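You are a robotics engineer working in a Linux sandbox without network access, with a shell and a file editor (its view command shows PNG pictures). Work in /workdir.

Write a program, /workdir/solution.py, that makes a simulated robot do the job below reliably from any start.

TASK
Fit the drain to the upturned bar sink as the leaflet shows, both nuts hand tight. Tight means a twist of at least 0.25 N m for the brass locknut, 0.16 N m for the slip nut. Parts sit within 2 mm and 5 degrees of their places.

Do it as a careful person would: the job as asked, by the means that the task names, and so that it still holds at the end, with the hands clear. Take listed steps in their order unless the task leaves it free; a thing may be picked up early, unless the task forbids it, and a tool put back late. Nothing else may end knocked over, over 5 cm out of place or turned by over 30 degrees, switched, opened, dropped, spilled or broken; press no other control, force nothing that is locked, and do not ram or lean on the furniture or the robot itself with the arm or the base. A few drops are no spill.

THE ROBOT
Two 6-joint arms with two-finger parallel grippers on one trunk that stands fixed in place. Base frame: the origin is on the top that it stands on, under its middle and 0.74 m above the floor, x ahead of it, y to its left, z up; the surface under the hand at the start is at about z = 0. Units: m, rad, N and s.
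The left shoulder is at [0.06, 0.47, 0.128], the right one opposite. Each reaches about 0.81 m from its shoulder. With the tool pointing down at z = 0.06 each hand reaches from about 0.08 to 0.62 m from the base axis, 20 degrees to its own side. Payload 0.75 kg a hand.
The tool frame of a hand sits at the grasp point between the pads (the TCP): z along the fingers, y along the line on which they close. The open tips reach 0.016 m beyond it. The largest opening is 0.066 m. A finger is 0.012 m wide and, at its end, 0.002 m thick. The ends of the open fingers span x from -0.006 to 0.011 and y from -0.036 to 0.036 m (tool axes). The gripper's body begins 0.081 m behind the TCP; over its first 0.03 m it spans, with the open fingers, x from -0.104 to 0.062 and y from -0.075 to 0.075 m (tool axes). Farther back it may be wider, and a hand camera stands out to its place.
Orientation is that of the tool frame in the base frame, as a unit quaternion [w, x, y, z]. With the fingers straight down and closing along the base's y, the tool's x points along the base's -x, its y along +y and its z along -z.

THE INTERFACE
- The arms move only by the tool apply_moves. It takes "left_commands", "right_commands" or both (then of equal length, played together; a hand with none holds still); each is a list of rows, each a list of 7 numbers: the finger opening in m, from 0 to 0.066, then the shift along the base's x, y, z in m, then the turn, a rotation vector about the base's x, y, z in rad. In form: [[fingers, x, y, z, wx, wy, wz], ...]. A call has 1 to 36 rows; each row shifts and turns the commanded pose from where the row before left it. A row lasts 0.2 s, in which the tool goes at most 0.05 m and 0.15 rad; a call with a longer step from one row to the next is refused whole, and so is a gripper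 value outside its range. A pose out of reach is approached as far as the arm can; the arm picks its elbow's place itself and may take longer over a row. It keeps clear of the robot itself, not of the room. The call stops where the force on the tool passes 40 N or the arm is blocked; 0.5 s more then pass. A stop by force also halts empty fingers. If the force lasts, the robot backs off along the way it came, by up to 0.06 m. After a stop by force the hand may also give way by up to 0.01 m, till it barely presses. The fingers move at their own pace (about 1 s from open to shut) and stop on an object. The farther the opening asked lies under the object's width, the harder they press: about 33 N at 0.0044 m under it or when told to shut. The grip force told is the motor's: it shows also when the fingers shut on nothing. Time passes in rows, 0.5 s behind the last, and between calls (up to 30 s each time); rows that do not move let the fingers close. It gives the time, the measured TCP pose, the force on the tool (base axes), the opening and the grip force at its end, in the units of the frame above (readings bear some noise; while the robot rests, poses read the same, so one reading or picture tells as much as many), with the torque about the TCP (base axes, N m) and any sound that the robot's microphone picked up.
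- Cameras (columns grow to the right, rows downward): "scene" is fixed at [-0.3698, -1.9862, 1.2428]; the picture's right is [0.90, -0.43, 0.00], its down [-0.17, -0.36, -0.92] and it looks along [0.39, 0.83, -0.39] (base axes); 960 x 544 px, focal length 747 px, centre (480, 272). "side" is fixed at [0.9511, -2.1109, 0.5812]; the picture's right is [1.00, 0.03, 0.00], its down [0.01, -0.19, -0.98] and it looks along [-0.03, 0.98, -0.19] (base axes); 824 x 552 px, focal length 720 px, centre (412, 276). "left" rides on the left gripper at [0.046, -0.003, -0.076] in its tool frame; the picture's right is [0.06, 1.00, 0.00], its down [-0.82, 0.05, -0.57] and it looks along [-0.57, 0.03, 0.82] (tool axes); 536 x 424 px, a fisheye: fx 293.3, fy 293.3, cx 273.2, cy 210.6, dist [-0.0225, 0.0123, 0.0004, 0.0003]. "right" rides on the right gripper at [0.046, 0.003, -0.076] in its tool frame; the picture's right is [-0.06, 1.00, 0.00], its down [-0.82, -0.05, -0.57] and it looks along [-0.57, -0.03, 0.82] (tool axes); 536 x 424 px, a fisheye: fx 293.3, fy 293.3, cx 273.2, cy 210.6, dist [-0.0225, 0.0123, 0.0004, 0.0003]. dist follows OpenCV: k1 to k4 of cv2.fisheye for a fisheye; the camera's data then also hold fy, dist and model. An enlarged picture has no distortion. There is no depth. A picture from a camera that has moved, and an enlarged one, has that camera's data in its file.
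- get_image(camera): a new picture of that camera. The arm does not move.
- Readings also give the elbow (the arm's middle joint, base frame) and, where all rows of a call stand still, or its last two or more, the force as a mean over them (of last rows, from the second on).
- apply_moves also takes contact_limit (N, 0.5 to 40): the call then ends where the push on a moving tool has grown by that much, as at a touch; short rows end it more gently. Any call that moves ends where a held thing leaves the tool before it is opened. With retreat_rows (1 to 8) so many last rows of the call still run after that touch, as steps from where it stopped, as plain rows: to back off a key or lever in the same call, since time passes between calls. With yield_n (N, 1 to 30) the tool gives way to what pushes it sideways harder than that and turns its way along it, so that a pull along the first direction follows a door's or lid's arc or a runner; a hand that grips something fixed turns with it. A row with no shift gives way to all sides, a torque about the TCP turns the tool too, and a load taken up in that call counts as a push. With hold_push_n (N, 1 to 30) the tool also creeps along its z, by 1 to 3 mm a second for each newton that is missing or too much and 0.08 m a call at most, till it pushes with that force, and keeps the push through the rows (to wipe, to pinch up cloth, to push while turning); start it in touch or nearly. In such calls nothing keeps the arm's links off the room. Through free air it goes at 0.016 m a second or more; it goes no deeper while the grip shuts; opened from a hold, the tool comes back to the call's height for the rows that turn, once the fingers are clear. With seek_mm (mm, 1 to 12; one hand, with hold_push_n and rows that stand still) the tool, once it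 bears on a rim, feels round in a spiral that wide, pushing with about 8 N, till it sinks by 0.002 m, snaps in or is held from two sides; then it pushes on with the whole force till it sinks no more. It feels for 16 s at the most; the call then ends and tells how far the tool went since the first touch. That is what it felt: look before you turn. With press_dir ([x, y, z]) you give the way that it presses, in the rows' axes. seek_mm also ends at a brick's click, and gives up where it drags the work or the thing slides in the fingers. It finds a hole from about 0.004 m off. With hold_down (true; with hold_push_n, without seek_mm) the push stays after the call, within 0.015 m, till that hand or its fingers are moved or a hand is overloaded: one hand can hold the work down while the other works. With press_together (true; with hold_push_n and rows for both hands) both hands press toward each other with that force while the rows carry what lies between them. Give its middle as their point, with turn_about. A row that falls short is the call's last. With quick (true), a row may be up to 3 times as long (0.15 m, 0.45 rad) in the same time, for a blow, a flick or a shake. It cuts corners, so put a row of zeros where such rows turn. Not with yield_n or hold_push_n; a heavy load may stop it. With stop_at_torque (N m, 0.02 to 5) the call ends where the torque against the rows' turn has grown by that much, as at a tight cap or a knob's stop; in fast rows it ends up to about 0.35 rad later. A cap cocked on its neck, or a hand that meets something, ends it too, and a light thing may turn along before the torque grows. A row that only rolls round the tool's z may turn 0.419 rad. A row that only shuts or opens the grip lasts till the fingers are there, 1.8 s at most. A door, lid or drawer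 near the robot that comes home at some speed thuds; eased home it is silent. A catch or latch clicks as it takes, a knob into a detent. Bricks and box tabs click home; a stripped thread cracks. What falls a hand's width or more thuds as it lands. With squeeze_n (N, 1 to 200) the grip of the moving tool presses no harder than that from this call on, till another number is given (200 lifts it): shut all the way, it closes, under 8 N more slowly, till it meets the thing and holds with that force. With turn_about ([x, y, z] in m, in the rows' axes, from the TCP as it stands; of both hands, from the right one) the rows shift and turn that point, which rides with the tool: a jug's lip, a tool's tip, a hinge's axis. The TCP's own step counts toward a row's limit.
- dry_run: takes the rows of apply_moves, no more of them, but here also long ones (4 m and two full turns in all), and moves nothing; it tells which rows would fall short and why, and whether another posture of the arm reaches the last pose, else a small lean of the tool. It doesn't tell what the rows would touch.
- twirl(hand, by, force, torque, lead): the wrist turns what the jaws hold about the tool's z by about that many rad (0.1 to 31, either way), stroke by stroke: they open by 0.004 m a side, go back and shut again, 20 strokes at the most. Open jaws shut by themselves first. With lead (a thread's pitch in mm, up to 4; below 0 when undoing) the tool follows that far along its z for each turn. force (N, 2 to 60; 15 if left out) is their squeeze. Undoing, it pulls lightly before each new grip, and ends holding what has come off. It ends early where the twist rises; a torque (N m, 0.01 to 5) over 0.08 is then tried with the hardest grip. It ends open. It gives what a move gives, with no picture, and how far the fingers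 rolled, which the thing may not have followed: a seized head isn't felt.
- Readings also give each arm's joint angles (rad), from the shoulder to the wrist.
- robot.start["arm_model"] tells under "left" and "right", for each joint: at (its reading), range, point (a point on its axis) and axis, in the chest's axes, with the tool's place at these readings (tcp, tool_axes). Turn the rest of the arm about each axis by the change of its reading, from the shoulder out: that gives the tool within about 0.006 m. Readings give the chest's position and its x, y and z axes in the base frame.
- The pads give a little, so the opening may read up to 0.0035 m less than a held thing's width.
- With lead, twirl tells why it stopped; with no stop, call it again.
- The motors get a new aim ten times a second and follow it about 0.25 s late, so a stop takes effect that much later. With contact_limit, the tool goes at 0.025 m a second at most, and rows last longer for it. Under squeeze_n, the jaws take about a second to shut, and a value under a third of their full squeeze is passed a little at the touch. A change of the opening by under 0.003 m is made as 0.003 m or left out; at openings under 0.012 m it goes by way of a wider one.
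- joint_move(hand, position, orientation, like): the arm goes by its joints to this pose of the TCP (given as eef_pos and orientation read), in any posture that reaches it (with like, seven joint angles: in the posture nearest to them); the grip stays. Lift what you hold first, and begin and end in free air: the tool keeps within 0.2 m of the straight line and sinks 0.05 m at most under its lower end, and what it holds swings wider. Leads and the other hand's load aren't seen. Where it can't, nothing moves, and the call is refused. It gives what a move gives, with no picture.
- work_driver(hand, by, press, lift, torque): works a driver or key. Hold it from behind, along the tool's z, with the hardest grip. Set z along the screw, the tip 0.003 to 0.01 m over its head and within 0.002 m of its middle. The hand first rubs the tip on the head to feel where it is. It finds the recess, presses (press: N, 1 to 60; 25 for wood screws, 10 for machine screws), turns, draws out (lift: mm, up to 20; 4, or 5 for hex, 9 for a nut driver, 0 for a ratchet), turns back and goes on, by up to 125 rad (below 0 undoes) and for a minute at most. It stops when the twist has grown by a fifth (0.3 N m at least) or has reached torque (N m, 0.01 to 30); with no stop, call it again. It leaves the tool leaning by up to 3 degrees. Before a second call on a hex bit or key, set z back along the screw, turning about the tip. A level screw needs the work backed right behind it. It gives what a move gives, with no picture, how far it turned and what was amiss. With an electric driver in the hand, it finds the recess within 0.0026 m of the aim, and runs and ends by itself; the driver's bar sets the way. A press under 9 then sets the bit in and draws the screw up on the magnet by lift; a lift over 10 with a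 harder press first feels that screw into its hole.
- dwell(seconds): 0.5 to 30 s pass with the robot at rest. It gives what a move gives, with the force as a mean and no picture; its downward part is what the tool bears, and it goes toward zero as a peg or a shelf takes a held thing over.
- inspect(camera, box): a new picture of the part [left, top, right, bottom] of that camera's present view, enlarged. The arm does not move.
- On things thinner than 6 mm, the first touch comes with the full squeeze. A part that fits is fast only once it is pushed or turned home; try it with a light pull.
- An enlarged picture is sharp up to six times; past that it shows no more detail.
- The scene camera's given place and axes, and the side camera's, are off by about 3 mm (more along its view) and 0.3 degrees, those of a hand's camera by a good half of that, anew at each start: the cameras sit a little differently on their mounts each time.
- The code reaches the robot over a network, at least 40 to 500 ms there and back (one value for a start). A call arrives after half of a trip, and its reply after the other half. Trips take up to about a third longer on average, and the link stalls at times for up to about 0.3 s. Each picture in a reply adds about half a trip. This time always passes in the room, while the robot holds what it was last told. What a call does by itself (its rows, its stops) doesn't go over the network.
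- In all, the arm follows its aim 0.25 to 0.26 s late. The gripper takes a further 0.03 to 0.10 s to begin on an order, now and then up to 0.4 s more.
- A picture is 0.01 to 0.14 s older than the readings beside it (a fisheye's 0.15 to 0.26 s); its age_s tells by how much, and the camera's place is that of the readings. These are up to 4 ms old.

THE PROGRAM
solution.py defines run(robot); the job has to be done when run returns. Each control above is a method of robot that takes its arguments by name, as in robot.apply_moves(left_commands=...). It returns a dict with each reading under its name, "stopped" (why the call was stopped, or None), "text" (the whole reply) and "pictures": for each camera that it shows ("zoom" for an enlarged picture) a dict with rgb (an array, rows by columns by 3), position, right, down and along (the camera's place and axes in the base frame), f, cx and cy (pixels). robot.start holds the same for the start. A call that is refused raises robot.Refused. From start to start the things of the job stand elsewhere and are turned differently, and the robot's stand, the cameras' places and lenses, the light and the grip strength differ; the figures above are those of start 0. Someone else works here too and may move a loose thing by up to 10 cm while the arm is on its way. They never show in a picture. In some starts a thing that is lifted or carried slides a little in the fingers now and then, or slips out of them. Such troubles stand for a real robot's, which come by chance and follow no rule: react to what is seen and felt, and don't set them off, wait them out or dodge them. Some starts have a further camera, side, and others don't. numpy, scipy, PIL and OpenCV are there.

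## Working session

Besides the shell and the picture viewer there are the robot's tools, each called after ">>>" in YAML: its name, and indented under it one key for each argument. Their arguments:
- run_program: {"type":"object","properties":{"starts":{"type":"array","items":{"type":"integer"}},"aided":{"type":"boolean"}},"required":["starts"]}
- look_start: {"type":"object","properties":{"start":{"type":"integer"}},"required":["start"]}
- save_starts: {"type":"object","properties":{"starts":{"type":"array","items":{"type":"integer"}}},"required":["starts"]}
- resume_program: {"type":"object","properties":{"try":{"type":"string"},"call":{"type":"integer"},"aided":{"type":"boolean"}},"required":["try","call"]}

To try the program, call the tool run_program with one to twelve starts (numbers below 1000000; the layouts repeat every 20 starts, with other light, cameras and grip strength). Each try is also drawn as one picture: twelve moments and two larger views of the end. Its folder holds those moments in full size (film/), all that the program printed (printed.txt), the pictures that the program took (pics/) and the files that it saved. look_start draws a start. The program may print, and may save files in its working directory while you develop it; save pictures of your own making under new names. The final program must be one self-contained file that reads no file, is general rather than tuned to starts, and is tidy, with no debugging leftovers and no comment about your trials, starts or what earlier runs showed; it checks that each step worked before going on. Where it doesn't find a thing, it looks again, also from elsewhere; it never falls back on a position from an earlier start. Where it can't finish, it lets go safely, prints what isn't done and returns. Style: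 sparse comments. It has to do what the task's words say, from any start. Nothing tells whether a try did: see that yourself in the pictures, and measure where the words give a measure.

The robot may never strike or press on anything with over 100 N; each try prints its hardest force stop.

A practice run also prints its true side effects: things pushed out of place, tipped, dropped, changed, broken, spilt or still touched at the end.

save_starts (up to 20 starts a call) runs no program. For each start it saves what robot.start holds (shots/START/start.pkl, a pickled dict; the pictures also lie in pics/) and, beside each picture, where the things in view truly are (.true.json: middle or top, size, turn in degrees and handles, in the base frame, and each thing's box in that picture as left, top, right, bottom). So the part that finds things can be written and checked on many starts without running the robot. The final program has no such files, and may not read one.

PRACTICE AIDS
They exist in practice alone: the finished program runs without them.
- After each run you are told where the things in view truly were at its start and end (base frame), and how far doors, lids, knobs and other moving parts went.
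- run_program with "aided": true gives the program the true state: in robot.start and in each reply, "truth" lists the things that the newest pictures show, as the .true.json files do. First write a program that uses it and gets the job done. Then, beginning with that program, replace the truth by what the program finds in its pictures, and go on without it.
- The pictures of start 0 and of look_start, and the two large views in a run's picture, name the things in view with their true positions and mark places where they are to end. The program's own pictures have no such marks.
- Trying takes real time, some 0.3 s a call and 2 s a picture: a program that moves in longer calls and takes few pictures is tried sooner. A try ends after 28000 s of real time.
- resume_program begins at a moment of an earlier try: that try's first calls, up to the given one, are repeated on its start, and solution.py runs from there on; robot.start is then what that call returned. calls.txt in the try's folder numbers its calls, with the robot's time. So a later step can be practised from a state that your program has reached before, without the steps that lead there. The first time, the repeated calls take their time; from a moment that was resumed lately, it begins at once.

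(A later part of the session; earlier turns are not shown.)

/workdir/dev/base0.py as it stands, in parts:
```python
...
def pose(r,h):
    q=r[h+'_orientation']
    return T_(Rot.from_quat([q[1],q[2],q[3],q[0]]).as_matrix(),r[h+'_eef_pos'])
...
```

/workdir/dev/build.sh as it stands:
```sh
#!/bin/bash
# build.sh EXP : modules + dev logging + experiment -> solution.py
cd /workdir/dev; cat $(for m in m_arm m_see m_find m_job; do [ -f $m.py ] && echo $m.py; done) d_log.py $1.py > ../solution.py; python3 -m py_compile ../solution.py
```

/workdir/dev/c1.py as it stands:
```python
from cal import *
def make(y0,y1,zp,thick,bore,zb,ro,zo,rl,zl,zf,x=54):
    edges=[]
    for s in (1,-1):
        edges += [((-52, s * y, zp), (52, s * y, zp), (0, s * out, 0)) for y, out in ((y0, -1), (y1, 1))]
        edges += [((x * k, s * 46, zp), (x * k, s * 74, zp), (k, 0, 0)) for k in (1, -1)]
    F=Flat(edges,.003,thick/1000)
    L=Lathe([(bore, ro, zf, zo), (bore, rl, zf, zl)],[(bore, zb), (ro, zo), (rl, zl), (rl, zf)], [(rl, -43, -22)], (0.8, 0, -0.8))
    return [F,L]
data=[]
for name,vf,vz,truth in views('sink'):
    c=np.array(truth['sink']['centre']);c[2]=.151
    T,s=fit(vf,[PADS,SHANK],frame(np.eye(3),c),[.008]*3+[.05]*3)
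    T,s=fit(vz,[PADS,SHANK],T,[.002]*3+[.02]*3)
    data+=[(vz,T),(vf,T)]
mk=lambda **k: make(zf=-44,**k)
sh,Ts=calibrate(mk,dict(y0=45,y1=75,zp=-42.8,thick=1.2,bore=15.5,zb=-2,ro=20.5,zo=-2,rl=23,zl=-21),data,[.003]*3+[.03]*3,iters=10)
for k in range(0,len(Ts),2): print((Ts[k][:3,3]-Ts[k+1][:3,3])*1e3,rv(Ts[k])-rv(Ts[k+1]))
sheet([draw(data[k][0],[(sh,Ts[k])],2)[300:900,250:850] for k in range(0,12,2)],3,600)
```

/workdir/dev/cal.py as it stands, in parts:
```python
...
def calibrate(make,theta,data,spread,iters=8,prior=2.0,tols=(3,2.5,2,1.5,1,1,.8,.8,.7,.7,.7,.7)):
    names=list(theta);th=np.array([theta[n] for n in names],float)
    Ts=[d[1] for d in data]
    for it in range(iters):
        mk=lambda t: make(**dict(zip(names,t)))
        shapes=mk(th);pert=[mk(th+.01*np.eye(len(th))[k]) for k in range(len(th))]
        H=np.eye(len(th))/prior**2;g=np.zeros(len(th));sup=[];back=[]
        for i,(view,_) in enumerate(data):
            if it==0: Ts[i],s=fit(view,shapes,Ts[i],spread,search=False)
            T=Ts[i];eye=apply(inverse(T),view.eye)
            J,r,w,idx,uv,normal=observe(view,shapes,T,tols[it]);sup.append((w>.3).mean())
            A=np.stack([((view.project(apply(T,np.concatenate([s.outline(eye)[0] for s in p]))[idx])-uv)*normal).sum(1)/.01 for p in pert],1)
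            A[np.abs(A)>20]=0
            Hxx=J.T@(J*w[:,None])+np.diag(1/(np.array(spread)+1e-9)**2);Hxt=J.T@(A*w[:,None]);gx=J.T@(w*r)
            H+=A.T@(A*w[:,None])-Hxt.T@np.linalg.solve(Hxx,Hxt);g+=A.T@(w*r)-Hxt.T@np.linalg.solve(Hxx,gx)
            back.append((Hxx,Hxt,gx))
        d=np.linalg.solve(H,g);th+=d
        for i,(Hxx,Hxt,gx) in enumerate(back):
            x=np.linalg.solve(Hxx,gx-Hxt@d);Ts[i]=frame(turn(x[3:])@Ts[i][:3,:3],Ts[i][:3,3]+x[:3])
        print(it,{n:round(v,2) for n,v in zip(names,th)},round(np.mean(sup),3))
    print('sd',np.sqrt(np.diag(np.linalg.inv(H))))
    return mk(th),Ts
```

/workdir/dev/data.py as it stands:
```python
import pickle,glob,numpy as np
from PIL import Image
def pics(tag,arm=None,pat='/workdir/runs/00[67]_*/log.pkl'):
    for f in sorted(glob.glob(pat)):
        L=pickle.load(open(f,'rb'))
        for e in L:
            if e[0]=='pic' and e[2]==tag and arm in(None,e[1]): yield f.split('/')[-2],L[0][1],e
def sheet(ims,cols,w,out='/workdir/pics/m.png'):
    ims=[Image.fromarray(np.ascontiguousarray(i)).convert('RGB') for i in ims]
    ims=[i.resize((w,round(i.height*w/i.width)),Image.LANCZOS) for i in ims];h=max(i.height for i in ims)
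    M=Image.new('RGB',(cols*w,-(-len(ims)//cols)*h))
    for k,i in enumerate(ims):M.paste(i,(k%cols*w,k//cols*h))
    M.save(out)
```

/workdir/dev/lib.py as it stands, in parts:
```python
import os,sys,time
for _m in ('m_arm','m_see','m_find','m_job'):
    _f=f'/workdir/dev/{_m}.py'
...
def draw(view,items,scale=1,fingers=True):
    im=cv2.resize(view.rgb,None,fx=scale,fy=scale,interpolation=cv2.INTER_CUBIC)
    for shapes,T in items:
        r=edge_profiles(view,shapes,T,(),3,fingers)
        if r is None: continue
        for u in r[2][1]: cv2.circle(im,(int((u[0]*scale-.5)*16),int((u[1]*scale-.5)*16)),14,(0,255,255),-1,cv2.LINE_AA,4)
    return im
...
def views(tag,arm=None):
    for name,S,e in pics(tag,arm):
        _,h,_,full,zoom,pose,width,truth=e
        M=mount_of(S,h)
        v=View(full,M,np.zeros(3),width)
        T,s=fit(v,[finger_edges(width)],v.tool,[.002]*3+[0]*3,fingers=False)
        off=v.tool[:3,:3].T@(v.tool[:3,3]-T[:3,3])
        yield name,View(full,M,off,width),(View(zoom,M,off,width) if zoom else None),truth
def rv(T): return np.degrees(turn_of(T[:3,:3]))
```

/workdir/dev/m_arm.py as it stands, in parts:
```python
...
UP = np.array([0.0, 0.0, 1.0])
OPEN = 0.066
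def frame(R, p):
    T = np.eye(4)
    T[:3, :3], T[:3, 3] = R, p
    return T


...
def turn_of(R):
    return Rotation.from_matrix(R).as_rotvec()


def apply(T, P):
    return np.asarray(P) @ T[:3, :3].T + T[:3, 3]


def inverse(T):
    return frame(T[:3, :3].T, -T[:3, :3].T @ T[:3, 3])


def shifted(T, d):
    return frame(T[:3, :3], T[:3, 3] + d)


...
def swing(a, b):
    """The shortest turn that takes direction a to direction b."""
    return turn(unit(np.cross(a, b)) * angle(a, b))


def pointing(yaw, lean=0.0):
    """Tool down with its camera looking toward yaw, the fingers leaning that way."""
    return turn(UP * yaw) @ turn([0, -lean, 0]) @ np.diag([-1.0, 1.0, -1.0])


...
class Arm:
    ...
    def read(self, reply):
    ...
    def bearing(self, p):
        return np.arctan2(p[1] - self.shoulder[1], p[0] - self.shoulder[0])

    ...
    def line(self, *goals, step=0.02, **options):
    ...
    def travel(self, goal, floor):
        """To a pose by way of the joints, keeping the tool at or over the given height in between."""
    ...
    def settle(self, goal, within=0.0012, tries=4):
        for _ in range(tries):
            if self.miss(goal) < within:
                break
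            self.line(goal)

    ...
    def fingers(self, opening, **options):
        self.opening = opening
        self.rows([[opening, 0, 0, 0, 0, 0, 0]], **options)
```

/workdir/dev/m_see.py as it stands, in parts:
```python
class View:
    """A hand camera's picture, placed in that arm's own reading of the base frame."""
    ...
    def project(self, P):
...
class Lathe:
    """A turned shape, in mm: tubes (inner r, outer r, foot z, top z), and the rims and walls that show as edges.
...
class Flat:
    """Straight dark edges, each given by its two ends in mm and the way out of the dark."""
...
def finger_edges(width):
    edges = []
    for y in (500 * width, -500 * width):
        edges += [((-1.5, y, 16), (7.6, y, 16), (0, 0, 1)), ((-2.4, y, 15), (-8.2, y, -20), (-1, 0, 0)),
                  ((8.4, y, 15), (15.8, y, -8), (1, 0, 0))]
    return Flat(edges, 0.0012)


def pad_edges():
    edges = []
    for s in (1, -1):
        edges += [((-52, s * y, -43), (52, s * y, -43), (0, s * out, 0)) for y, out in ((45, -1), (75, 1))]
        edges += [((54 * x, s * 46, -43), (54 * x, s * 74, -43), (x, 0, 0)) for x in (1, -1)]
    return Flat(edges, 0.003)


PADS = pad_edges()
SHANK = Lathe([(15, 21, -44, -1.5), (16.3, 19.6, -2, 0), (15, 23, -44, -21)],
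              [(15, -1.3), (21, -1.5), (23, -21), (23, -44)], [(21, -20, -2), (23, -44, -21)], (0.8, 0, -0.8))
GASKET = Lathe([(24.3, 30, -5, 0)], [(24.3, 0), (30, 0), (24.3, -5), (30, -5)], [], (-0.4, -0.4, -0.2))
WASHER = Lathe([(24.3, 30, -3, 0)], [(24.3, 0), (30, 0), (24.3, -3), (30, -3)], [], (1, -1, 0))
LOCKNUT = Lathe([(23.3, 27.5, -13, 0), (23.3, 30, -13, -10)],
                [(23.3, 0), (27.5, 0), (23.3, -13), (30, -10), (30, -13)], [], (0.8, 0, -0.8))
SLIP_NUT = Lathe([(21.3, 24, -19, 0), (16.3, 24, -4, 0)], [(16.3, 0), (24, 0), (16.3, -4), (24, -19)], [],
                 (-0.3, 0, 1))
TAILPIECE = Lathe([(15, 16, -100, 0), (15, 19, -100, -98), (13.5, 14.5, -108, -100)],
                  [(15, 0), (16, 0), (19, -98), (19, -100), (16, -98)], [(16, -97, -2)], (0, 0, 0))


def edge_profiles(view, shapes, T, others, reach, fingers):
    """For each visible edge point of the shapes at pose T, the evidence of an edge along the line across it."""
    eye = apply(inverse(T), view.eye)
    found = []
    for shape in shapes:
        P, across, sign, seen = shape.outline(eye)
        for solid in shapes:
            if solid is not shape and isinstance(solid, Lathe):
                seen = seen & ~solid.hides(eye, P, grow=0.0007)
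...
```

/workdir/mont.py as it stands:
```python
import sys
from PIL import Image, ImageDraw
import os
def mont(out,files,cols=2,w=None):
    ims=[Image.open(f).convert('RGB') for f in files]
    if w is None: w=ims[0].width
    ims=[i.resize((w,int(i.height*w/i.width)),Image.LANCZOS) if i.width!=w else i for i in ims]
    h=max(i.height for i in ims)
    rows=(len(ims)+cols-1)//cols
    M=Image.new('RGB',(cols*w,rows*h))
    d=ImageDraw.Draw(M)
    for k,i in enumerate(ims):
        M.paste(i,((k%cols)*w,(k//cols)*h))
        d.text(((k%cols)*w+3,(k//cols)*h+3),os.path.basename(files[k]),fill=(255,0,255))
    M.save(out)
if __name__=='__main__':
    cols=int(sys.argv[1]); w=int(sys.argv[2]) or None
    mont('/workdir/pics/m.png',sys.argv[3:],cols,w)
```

View /workdir/pics/m.png

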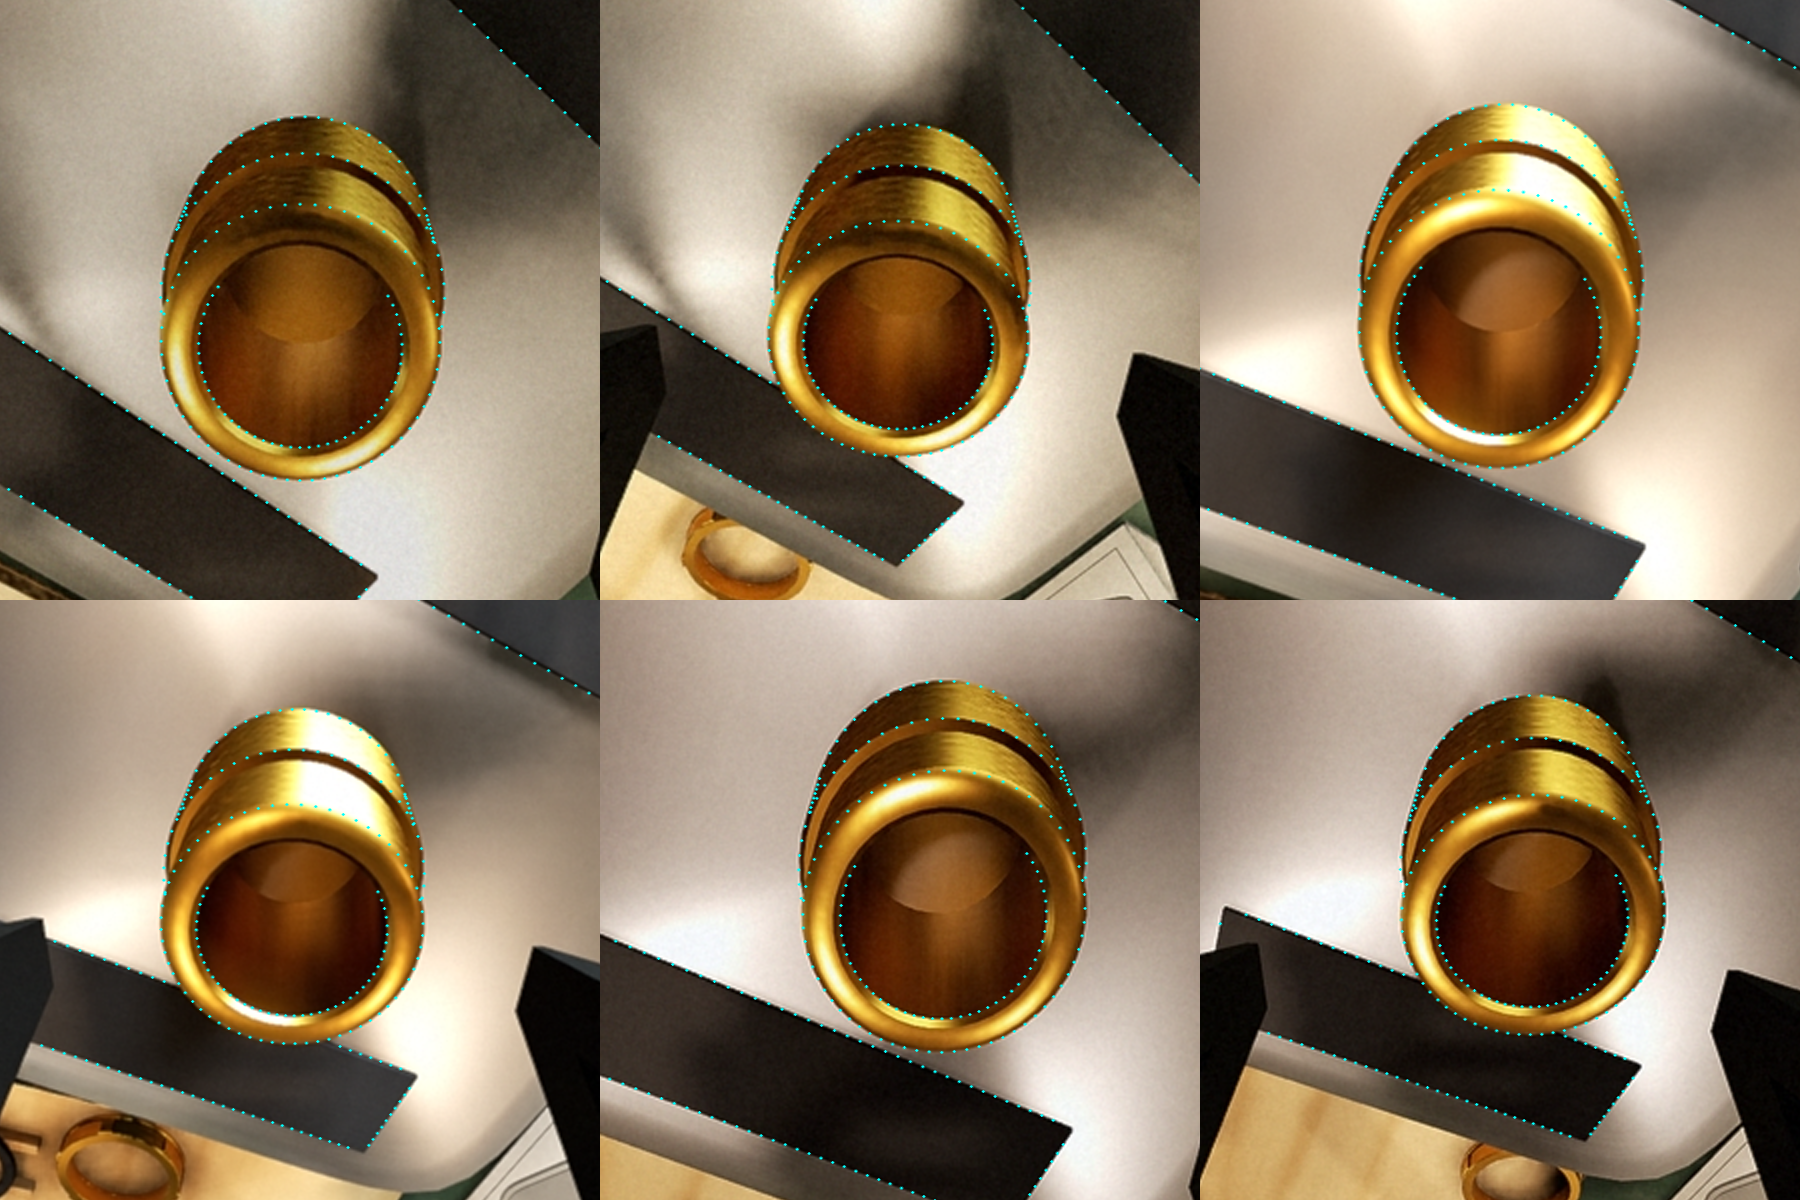

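```bash
cd /workdir/dev && sed -i 's/round(v,2) for n,v/round(float(v),2) for n,v/' cal.py && cat > c2.py <<'EOF'
from cal import *
import sys
tag=sys.argv[1]
M={'gasket':(GASKET,lambda ri,h,ro=30: [Lathe([(ri,ro,-h,0)],[(ri,0),(ro,0),(ri,-h),(ro,-h)],[],GASKET.tone)],dict(ri=24.3,h=5)),
'washer':(WASHER,lambda ri,h,ro=30: [Lathe([(ri,ro,-h,0)],[(ri,0),(ro,0),(ri,-h),(ro,-h)],[],WASHER.tone)],dict(ri=24.3,h=3)),
'locknut':(LOCKNUT,lambda ri,ro,h,hf,rf=30: [Lathe([(ri,ro,-h,0),(ri,rf,-h,-hf)],[(ri,0),(ro,0),(ri,-h),(rf,-hf),(rf,-h)],[],LOCKNUT.tone)],dict(ri=23.3,ro=28,h=13,hf=10)),
'nut':(SLIP_NUT,lambda ri,lip,h,ro=24: [Lathe([(21.3,ro,-h,0),(ri,ro,-lip,0)],[(ri,0),(ro,0),(ri,-lip),(ro,-h)],[],SLIP_NUT.tone)],dict(ri=16.3,lip=4,h=19)),
'tailpiece':(TAILPIECE,lambda ri,ro,h,hf,rf=19: [Lathe([(ri,ro,-100,0),(ri,rf,-h,-hf)],[(ri,0),(ro,0),(rf,-hf),(rf,-h),(ro,-hf)],[(ro,-97,-2)],TAILPIECE.tone)],dict(ri=15,ro=16,h=100,hf=98)),
}
S0,make,th=M[tag]
data=[];ims=[]
for name,vf,vz,truth in views(tag):
    t=truth[tag];c=np.array(t['centre']);c[2]+=t['size'][2]/2
    tl=.25 if t['tilt']>3 else .05
    T,s=fit(vf,[S0],frame(np.eye(3),c),[.008]*2+[.004]+[tl,tl,0])
    T2,s2=fit(vz,[S0],T,[.002]*3+[.05,.05,0])
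    print(name,(T[:3,3]-c)*1e3,rv(T),round(s,2),'|',(T2[:3,3]-T[:3,3])*1e3,rv(T2),round(s2,2),t['tilt'])
    data.append((vz,T2));ims.append(draw(vz,[([S0],T2)],2))
sh,Ts=calibrate(make,th,data,[.003]*3+[.03,.03,0],iters=8)
sheet([draw(d[0],[(sh,T)],2) for d,T in zip(data,Ts)],5,380,f'/workdir/pics/c_{tag}.png')
EOF
for t in gasket washer locknut nut tailpiece; do echo $t; python3 c2.py $t | grep -v '^[0-6] '; done; cd ..; python3 mont.py 1 1900 pics/c_locknut.png pics/c_nut.png pics/c_tailpiece.png
```

```text
gasket
006_start0 [-2.97  1.41 -1.98] [1.12 0.38 0.  ] 0.72 | [ 0.62 -0.1   0.15] [ 1.7   1.03 -0.  ] 0.7 0
006_start5 [ 7.02 -7.13 -1.04] [ 0.64 -1.67  0.  ] 0.69 | [ 0.13 -0.14 -0.44] [-1.9  -1.32  0.04] 0.59 0
007_start1 [ 9.31 -7.38 -5.86] [ 1.08 -1.99  0.  ] 0.69 | [ 0.13  0.14 -0.21] [-1.86 -2.04  0.05] 0.55 0
007_start12 [  3.59 -14.2   -3.49] [0.05 0.91 0.  ] 0.66 | [ 0.16  0.05 -0.23] [-2.1   2.41 -0.02] 0.6 0
007_start14 [-0.71 -1.41 -2.18] [ 1.31 -3.03 -0.  ] 0.66 | [-0.03  0.16  0.69] [ 0.5   1.12 -0.03] 0.57 0
007_start17 [-0.4   0.04 -1.76] [-0.12 -0.   -0.  ] 0.62 | [-0.13  0.34  0.35] [0.45 0.44 0.  ] 0.66 0
007_start19 [ 6.58 -1.21 -5.77] [ 1.43 -3.06  0.  ] 0.75 | [ 0.03  0.14 -0.19] [-1.67 -3.15  0.08] 0.69 0
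007_start23 [-11.14   0.85   2.85] [3.89 4.55 0.  ] 0.77 | [ 0.18  0.2  -0.99] [ 2.92  6.43 -0.1 ] 0.67 0
007_start7 [-0.29  1.95 -2.91] [ 2.97 -1.04  0.  ] 0.69 | [ 0.19  0.01 -0.5 ] [ 0.77 -0.29  0.  ] 0.57 0
007_start8 [-15.27   9.03   1.9 ] [ 6.71  1.75 -0.  ] 0.72 | [ 0.09 -0.06 -0.58] [ 5.41  4.62 -0.19] 0.59 0
7 {'ri': 24.25, 'h': 3.14} 0.819
sd [0.01 0.05]
washer
006_start0 [-1.27  2.35 -0.35] [ 1.74  0.05 -0.  ] 0.84 | [ 0.02  0.15 -0.45] [ 2.02  0.98 -0.01] 0.74 0
006_start5 [ 7.48 -7.61 -2.77] [-0.88 -0.27  0.  ] 0.72 | [-0.51 -0.54  0.78] [-2.53 -0.77  0.  ] 0.67 0
007_start1 [10.1  -7.19 -4.15] [-1.6  -1.87 -0.  ] 0.74 | [ 0.07  0.09 -0.54] [-2.56 -1.73  0.02] 0.68 0
007_start12 [  2.1  -14.41  -2.43] [-1.87  1.75  0.  ] 0.75 | [ 0.16  0.25 -0.76] [-2.42  2.61  0.01] 0.67 0
007_start14 [-1.35 -0.17 -1.93] [-0.58  0.03 -0.  ] 0.63 | [0.35 0.54 1.02] [-0.14  1.49  0.01] 0.65 0
007_start17 [-0.92  0.38  0.17] [-0.06  0.75 -0.  ] 0.82 | [ 0.66  0.57 -0.3 ] [0.15 0.55 0.  ] 0.75 0
007_start19 [ 7.29 -1.72 -3.85] [-0.95 -1.79  0.  ] 0.81 | [-0.16 -0.05 -0.55] [-2.4  -2.64  0.02] 0.69 0
007_start23 [-11.63   3.62   2.14] [3.84 4.47 0.  ] 0.76 | [ 0.04  0.1  -0.62] [ 3.47  5.91 -0.06] 0.71 0
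007_start7 [ 0.54  3.04 -1.89] [ 2.06 -0.6   0.  ] 0.76 | [-0.45 -0.6  -0.69] [ 0.14 -0.08  0.  ] 0.68 0
007_start8 [-16.63  11.3    2.37] [4.96 2.46 0.  ] 0.76 | [ 0.21  0.11 -0.96] [ 4.62  4.61 -0.1 ] 0.7 0
7 {'ri': 24.22, 'h': 1.55} 0.857
sd [0.01 0.04]
locknut
006_start0 [-2.22  1.27  0.55] [ 3.67 -1.47 -0.  ] 0.72 | [-0.04 -0.5   1.1 ] [ 2.99 -0.45 -0.02] 0.57 0
006_start5 [ 5.36 -7.57  1.13] [-2.05 -2.64  0.  ] 0.66 | [-0.14 -0.14  0.63] [-1.58 -1.97  0.  ] 0.56 0
007_start1 [ 5.51 -7.51 -2.46] [ 0.22 -2.05 -0.  ] 0.62 | [-0.1  -0.09  0.27] [ 0.12 -0.26 -0.  ] 0.52 0
007_start12 [  1.93 -12.27   0.88] [-0.69  1.02  0.  ] 0.63 | [-0.43 -0.39  0.95] [-0.67  2.52  0.01] 0.53 0
007_start14 [-1.79 -0.42  2.08] [ 1.03 -1.66  0.  ] 0.62 | [ 0.26 -0.32 -0.35] [ 2.39 -0.42 -0.03] 0.48 0
007_start17 [-2.03 -0.48 -0.58] [ 1.48 -1.38  0.  ] 0.71 | [0.73 0.04 2.29] [ 0.86 -0.81  0.  ] 0.53 0
007_start19 [ 3.34 -3.31 -0.75] [-0.29 -1.6  -0.  ] 0.62 | [-0.17 -0.17  1.29] [-2.28 -2.32  0.03] 0.55 0
007_start23 [-7.59  0.74  3.54] [6.96 4.5  0.  ] 0.6 | [ 0.13 -0.36  1.64] [ 6.31  5.6  -0.09] 0.64 0
007_start7 [-1.3   0.54  0.2 ] [ 1.74 -2.33 -0.  ] 0.57 | [ 0.23 -0.48  1.22] [ 1.44 -0.62 -0.02] 0.5 0
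007_start8 [-5.21 10.17  3.16] [21.12  4.38  0.  ] 0.53 | [ 0.31 -0.57  1.7 ] [19.73  9.49 -1.01] 0.51 16
7 {'ri': 23.97, 'ro': 28.73, 'h': 11.79, 'hf': 10.81} 0.657
sd [0.02 0.02 0.06 0.19]
nut
006_start0 [-0.19  2.28  0.36] [-2.44  0.19  0.  ] 0.44 | [-0.65 -0.37  1.5 ] [-1.04  0.19  0.  ] 0.39 0
006_start5 [  0.15 -11.12   4.83] [  8.59 -12.36   0.  ] 0.38 | [ 0.2   0.1  -0.03] [ 10.34 -11.37  -0.26] 0.29 21
007_start1 [ 7.16 -7.74 -1.67] [ 1.01 -2.64  0.  ] 0.51 | [-0.32 -0.14 -0.43] [-0.84 -1.89  0.04] 0.38 0
007_start12 [ -1.7  -12.86  -4.3 ] [-3.04 -9.05  0.  ] 0.41 | [-0.68  0.15  1.97] [ -1.22 -11.69  -0.21] 0.4 24
007_start14 [-0.57  0.44  0.51] [2.97 1.53 0.  ] 0.47 | [-0.53 -0.3  -0.4 ] [ 1.59  1.37 -0.01] 0.36 0
007_start17 [-1.66 -1.51  6.09] [1.48 2.95 0.  ] 0.42 | [-0.02  0.11  0.04] [2.32 2.62 0.03] 0.42 0
007_start19 [ 4.87 -3.2   2.44] [-3.17  0.97 -0.  ] 0.46 | [-0.1   0.04 -0.13] [-3.08  0.85 -0.  ] 0.41 0
007_start23 [-8.82  5.72 -1.71] [ 1.15  2.14 -0.  ] 0.4 | [-0.22 -0.51  2.06] [5.19 1.37 0.08] 0.4 0
007_start7 [-0.11 -0.93 -4.14] [18.1  -1.72  0.  ] 0.6 | [ 0.19 -0.65  0.96] [21.9  -4.4   0.37] 0.45 22
007_start8 [-7.74  6.11  9.06] [ 3.69  2.57 -0.  ] 0.42 | [ 0.54  0.11 -1.27] [ 5.24  5.8  -0.07] 0.35 0
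7 {'ri': 15.47, 'lip': 2.66, 'h': 17.22} 0.617
sd [0.01 0.06 0.37]
tailpiece
006_start0 [-1.9   3.42 -3.05] [2.08 1.34 0.  ] 0.56 | [ 0.93 -0.94  1.25] [2.2  1.07 0.01] 0.79 0
006_start5 [ 4.64 -6.66 -4.4 ] [-2.55  0.04  0.  ] 0.49 | [-0.55 -0.23  2.16] [-2.39 -0.15 -0.  ] 0.58 0
007_start1 [ 6.44 -5.6  -6.13] [-2.67 -0.72  0.  ] 0.51 | [-0.47 -0.14  1.74] [-2.56 -0.97 -0.01] 0.65 0
007_start12 [ 0.79 -8.73 -4.81] [-0.62  3.91  0.  ] 0.52 | [-0.68 -0.24  2.32] [-0.55  3.53  0.  ] 0.65 0
007_start14 [ 0.57  0.12 -2.75] [0.77 1.82 0.  ] 0.42 | [-0.69 -0.6   3.14] [0.68 1.51 0.  ] 0.54 0
007_start17 [ 0.46  0.94 -2.9 ] [0.64 0.7  0.  ] 0.58 | [-0.61 -0.26  1.53] [0.62 0.61 0.  ] 0.75 0
007_start19 [ 5.66 -1.34 -5.42] [-3.15 -2.16  0.  ] 0.52 | [-0.54 -0.2   1.67] [-2.99 -2.38 -0.01] 0.72 0
007_start23 [-7.93  2.18 -0.62] [5.33 6.37 0.  ] 0.53 | [-0.39 -0.32  1.62] [5.43 6.11 0.02] 0.62 0
007_start7 [ 0.92  3.14 -3.66] [ 0.18 -0.12 -0.  ] 0.51 | [-0.14 -0.25  0.69] [ 0.26 -0.2   0.  ] 0.67 0
007_start8 [ 6.31 -7.57  2.72] [-0.11  2.92  0.  ] 0.17 | [-0.7  -0.25  0.91] [-0.88  3.46 -0.02] 0.11 0
7 {'ri': 14.95, 'ro': 15.87, 'h': 95.86, 'hf': 95.86} 0.641
sd [0.03 0.03 0.33 0.33]
```

View /workdir/pics/m.png

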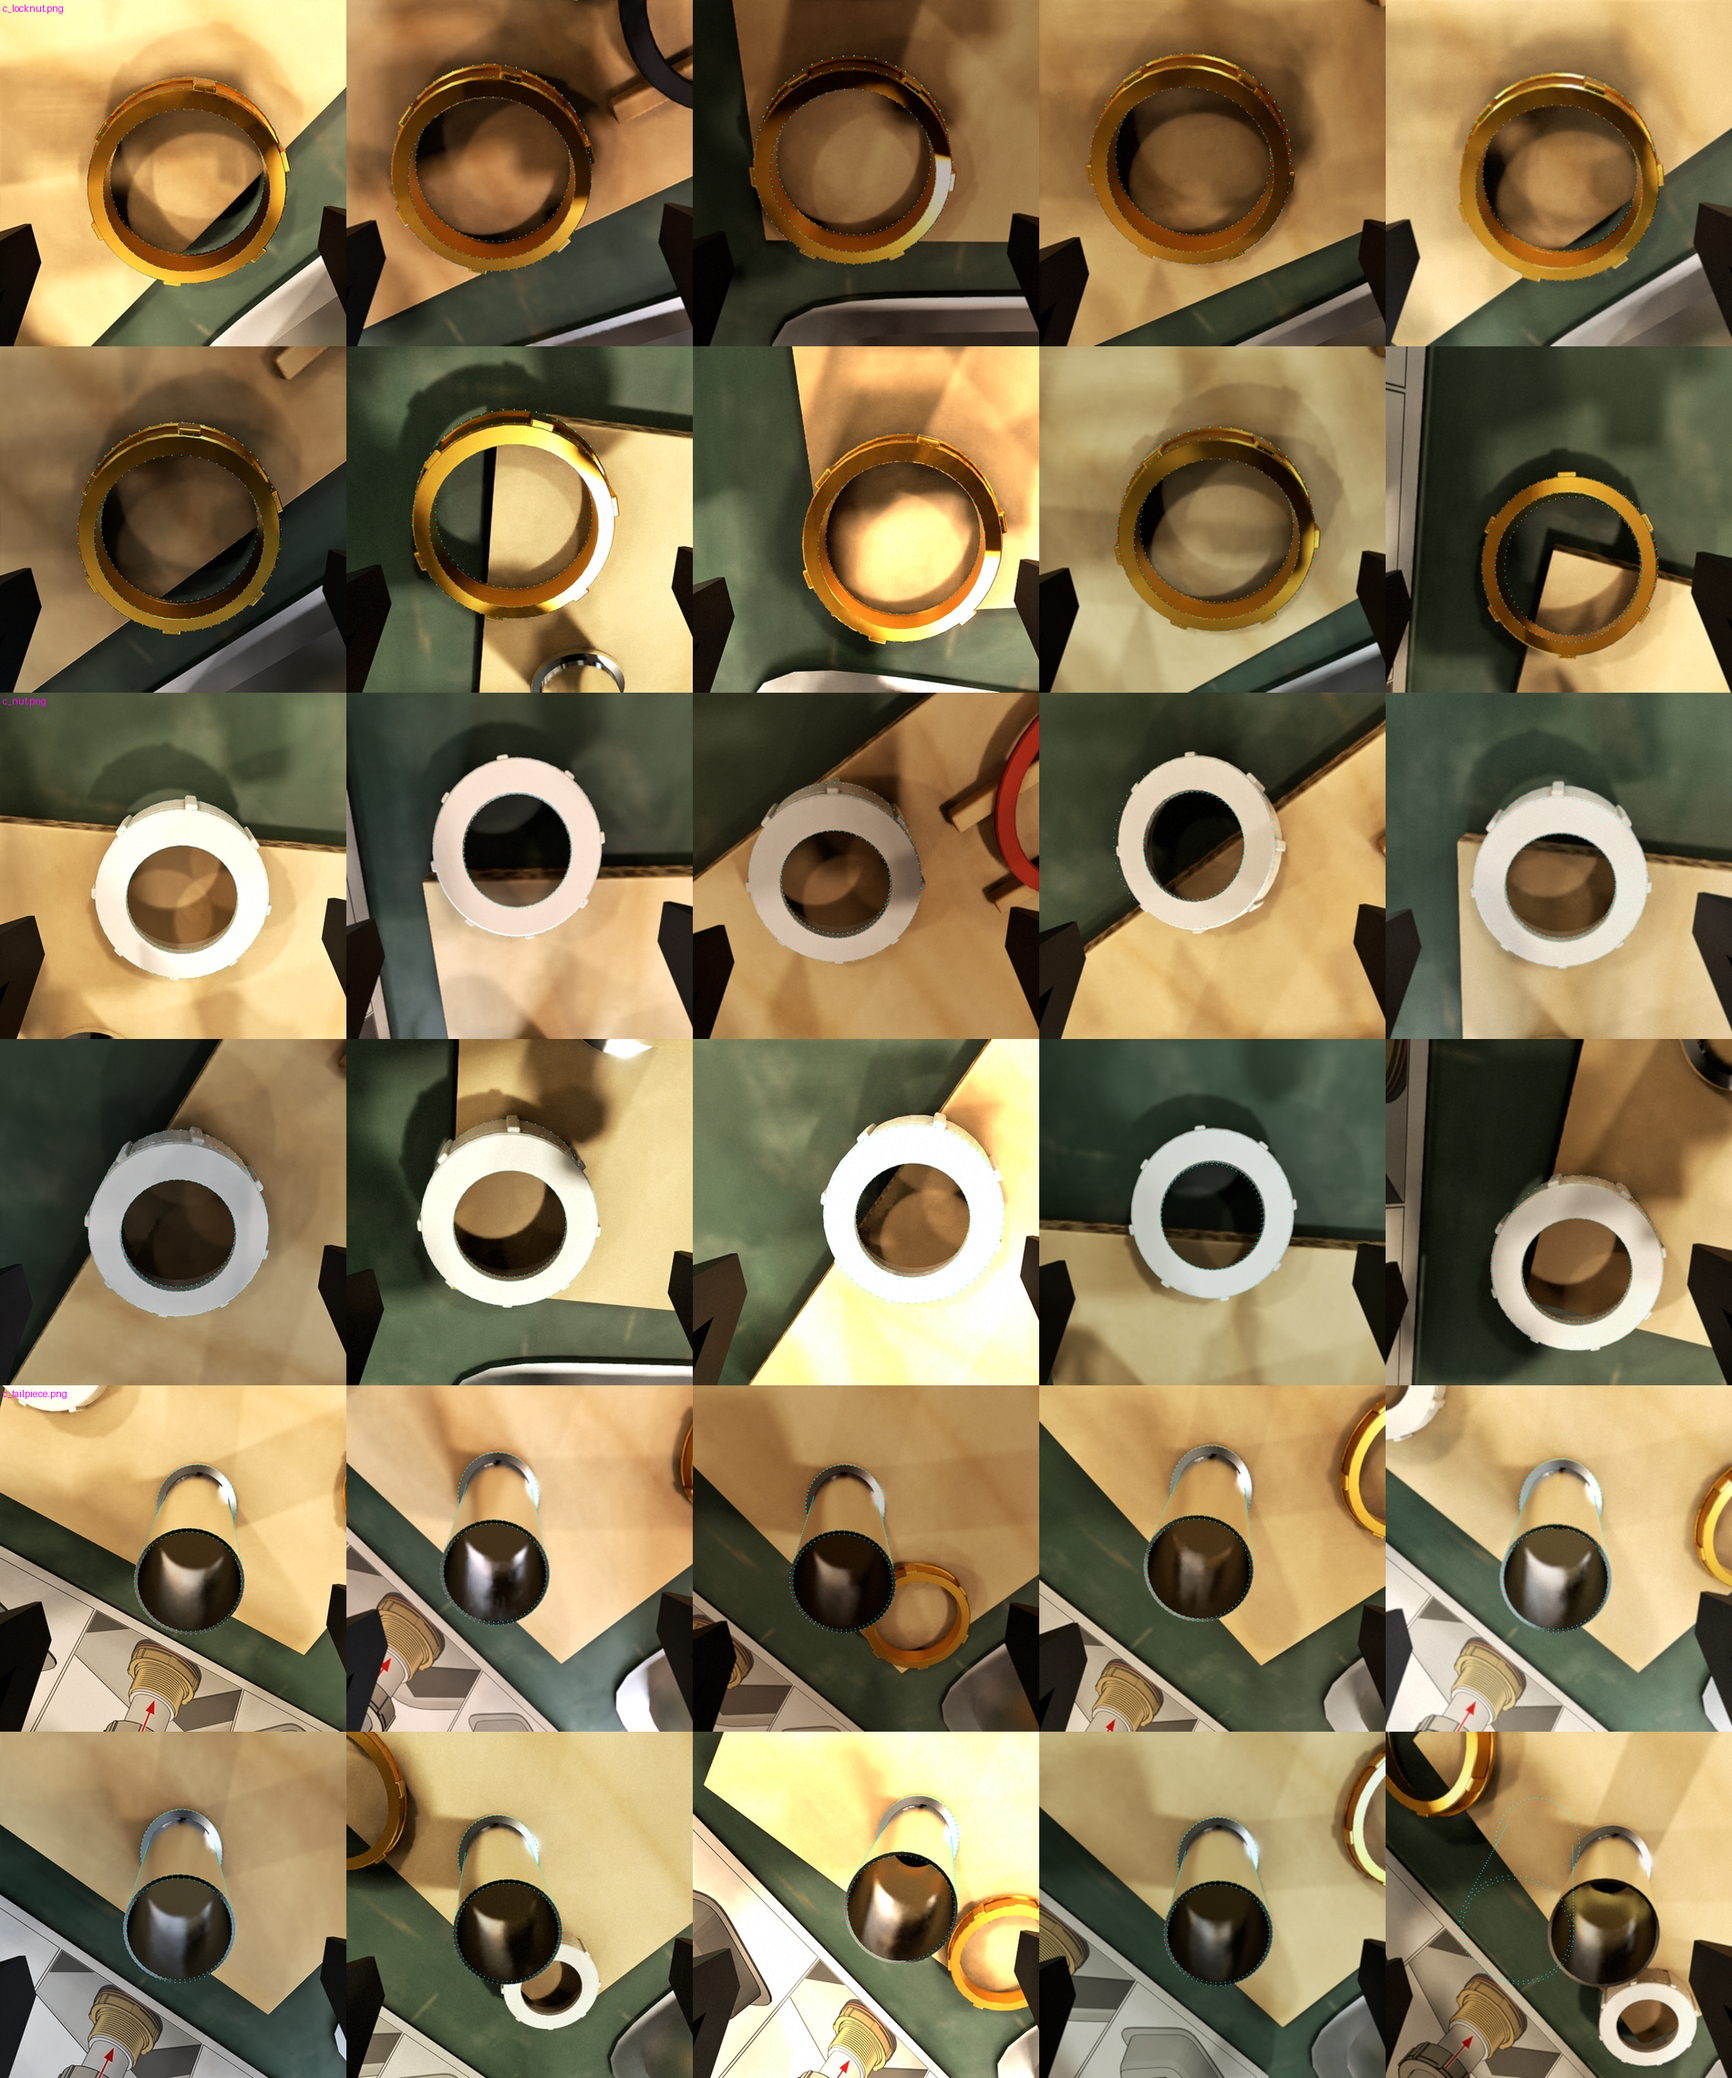

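```bash
cd /workdir/dev
python3 - <<'EOF'
s=open('m_see.py').read()
a=s.index('def pad_edges');b=s.index('def edge_profiles')
s=s[:a]+'''def pad_edges():
    edges = []
    for s in (1, -1):
        edges += [((-52, s * y, -43), (52, s * y, -43), (0, s * out, 0)) for y, out in ((44.6, -1), (75.1, 1))]
        edges += [((54.3 * x, s * 46, -43), (54.3 * x, s * 74, -43), (x, 0, 0)) for x in (1, -1)]
    return Flat(edges, 0.003, 0.0008)


def ring(thickness, tone):
    return Lathe([(24.25, 30, -thickness, 0)], [(r, z) for r in (24.25, 30) for z in (0, -thickness)], [], tone)


PADS = pad_edges()
SHANK = Lathe([(15.1, 20.5, -44.5, 0), (15.1, 22.9, -44.5, -17.7)],
              [(15.1, 0), (20.5, 0), (22.9, -17.7), (22.9, -44.5)], [(22.9, -44, -19)], (0.8, 0, -0.8))
GASKET = ring(3.1, (-0.4, -0.4, -0.2))
WASHER = ring(1.5, (1, -1, 0))
LOCKNUT = Lathe([(24, 28.7, -11.8, 0), (24, 30, -11.8, -10.8)],
                [(24, 0), (28.7, 0), (24, -11.8), (30, -11.8)], [], (0.8, 0, -0.8))
SLIP_NUT = Lathe([(21.3, 25.5, -18.3, 0), (16.44, 25.5, -2.8, 0)],
                 [(16.44, 0), (25.5, 0), (16.44, -2.8), (25.5, -18.3)], [], (-0.3, 0, 1))
TAILPIECE = Lathe([(14.95, 15.9, -98, 0), (15, 19, -98, -96), (13.5, 14.5, -106, -98)],
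                  [(14.95, 0), (15.9, 0), (19, -96), (19, -98), (15.9, -96)], [(15.9, -95, -2)], (0, 0, 0))


'''+s[b:]
open('m_see.py','w').write(s)
EOF
cat > m_hand.py <<'EOF'


class Hand(Arm):
    """An arm with its camera, whose place on the gripper is taken from where it sees the fingertips."""

    def __init__(self, robot, name):
        super().__init__(robot, name)
        self.offset = np.zeros(3)
        picture = robot.start["pictures"][name]
        self.mount = inverse(self.pose) @ View(picture, np.eye(4), self.offset, self.width).pose
        self.wide = View(picture, self.mount, self.offset, self.width)

    def calibrate(self):
        view = self.look()
        T, support = fit(view, [finger_edges(self.width)], view.tool, [0.002] * 3 + [0] * 3, fingers=False)
        if support > 0.6:
            self.offset = self.offset + view.tool[:3, :3].T @ (view.tool[:3, 3] - T[:3, 3])
        return support > 0.6

    def look(self, at=None, radius=0.045):
        """A wide picture, or an enlarged one of the ball round a point."""
        if at is None:
            picture = self.robot.get_image(camera=self.name)["pictures"][self.name]
        else:
            wide = self.wide
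            at = apply(wide.tool @ inverse(self.pose), at)
            half = np.clip(wide.f * radius / np.linalg.norm(at - wide.eye), 45, 205)
            middle = np.clip(wide.project(at), half + 1, wide.size - half - 1)
            box = [int(v) for v in (*(middle - half), *(middle + half))]
            picture = self.robot.inspect(camera=self.name, box=box)["pictures"]["zoom"]
        return View(picture, self.mount, self.offset, self.width)
EOF
sed -i 's/m_arm m_see m_find m_job/m_arm m_see m_hand m_find m_job/' build.sh; sed -i "s/'m_see','m_find'/'m_see','m_hand','m_find'/" lib.py
cat > d_log.py <<'EOF'


import pickle
np.set_printoptions(precision=1, suppress=True, linewidth=200)
LOG = []
TRUTH = {}
def save_log():
    pickle.dump(LOG, open('log.pkl', 'wb'))
def truth_of(reply):
    return {t['name'].split()[-1]: t for t in reply.get('truth', [])}
class Spy:
    def __init__(self, robot):
        self.robot, self.start, self.Refused = robot, robot.start, robot.Refused
        TRUTH.update(truth_of(robot.start))
    def __getattr__(self, name):
        f = getattr(self.robot, name)
        def g(**k):
            r = f(**k)
            TRUTH.update(truth_of(r))
            LOG.append(('call', name, k, {a: b for a, b in r.items() if a != 'pictures'}))
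            return r
        return g
_fit = fit
def fit(view, shapes, guess, spread, others=(), fingers=True, search=True):
    T, s = _fit(view, shapes, guess, spread, others, fingers, search)
    names = lambda x: next((k for k, v in globals().items() if v is x and k.isupper()), None)
    LOG.append(('fit', [names(x) for x in shapes], guess, list(spread), [(names(x), P) for x, P in others], T, s, view.n))
    return T, s
_view = View.__init__
def _init(self, picture, mount, offset, width):
    _view(self, picture, mount, offset, width)
    self.n = len(LOG)
    LOG.append(('view', picture, mount, offset.copy(), width, dict(TRUTH)))
View.__init__ = _init
def deg(R): return np.degrees(turn_of(R))
def top_of(name):
    t = TRUTH[name]; c = np.array(t['centre']); c[2] += t['size'][2] / 2
    return frame(np.eye(3), c)
def tr(name):
    t = TRUTH[name]; return (t['centre'], t['foot_top_z'], t['tilt'])
EOF
cat > e4.py <<'EOF'


def grasp_pose(T, yaw, lean, depth, x=0.002):
    R = swing(UP, T[:3, 2]) @ pointing(yaw, lean)
    return frame(R, T[:3, 3] - R @ [x, 0, 0.016 - depth])

def aim(h, shape, T, yaw, lean, depth):
    for k, gap in enumerate((0.05, 0.025, 0.012)):
        G = shifted(grasp_pose(T, yaw, lean, depth), UP * (gap + depth))
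        h.travel(G, 0.08) if k == 0 else h.line(G)
        h.settle(G, 0.002, 2)
        if k == 0:
            T, s = fit(h.look(), [shape], T, [.008] * 2 + [.004, .05, .05, 0])
        T, s = fit(h.look(T[:3, 3]), [shape], T, [.003] * 3 + [.04, .04, 0])
        G = grasp_pose(T, yaw, lean, depth); E = inverse(h.pose) @ G
        print('  aim', E[:3, 3] * 1e3, deg(E[:3, :3]), round(s, 2))
    return T

def held(h, shape, H):
    T, s = fit(h.look(apply(h.pose, [0, 0, .012])), [shape], h.pose @ H, [.002] * 3 + [.1, .1, 0])
    H = inverse(h.pose) @ T
    print('  held', H[:3, 3] * 1e3, np.degrees(H[:2, 2]), round(s, 2), 'w', h.width, 'f', h.grip)
    return H

def run(robot):
    robot = Spy(robot)
    R = Hand(robot, 'right')
    print(R.calibrate(), R.offset * 1e3)
    for name, shape, spot in (('gasket', GASKET, [0.12, -0.44]), ('washer', WASHER, [0.22, -0.42])):
        T = top_of(name); yaw = R.bearing(T[:3, 3])
        print(name)
        T = aim(R, shape, T, yaw, 0, 0.005)
        G = grasp_pose(T, yaw, 0, 0.005)
        R.line(G, step=0.008); H = inverse(R.pose) @ T
        print('  down', (inverse(R.pose) @ G)[:3, 3] * 1e3)
        R.fingers(0.0, squeeze_n=3)
        H = held(R, shape, H)
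        R.line(shifted(R.pose, UP * 0.05)); H = held(R, shape, H)
        for f in (8, 20):
            R.fingers(0.0, squeeze_n=f); robot.dwell(seconds=1); H = held(R, shape, H)
        R.fingers(0.0, squeeze_n=5)
        spot = np.array([0.33, -0.42, 0.02]) + (0.08 if name == 'washer' else 0) * np.array([1, 0, 0])
        G = frame(pointing(R.bearing(spot)), spot + UP * 0.03)
        R.travel(G, 0.08); R.settle(G); H = held(R, shape, H)
        for k in range(9):
            z = R.pose[2, 3]; R.line(shifted(R.pose, -UP * 0.005), step=0.003)
            print('  z', round(R.pose[2, 3] * 1e3, 1), R.force)
            if z - R.pose[2, 3] < 0.002: break
        R.fingers(OPEN); T = R.pose @ H
        R.line(shifted(R.pose, UP * 0.05))
        yaw = R.bearing(spot)
        T = aim(R, shape, T, yaw, 0, 0.002); print(tr(name))
        G = grasp_pose(T, yaw, 0, 0.007)
        R.line(G, step=0.008); H = inverse(R.pose) @ T
        print('  down', (inverse(R.pose) @ G)[:3, 3] * 1e3, R.force)
        H = held(R, shape, H)
        R.fingers(0.0, squeeze_n=5)
        H = held(R, shape, H)
        R.line(shifted(R.pose, UP * 0.05), step=0.008); H = held(R, shape, H); print(tr(name))
        R.line(shifted(R.pose, -UP * 0.045), step=0.008); R.fingers(OPEN); R.line(shifted(R.pose, UP * 0.07))
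    save_log()
EOF
./build.sh e4
```

```text
(no output)
```

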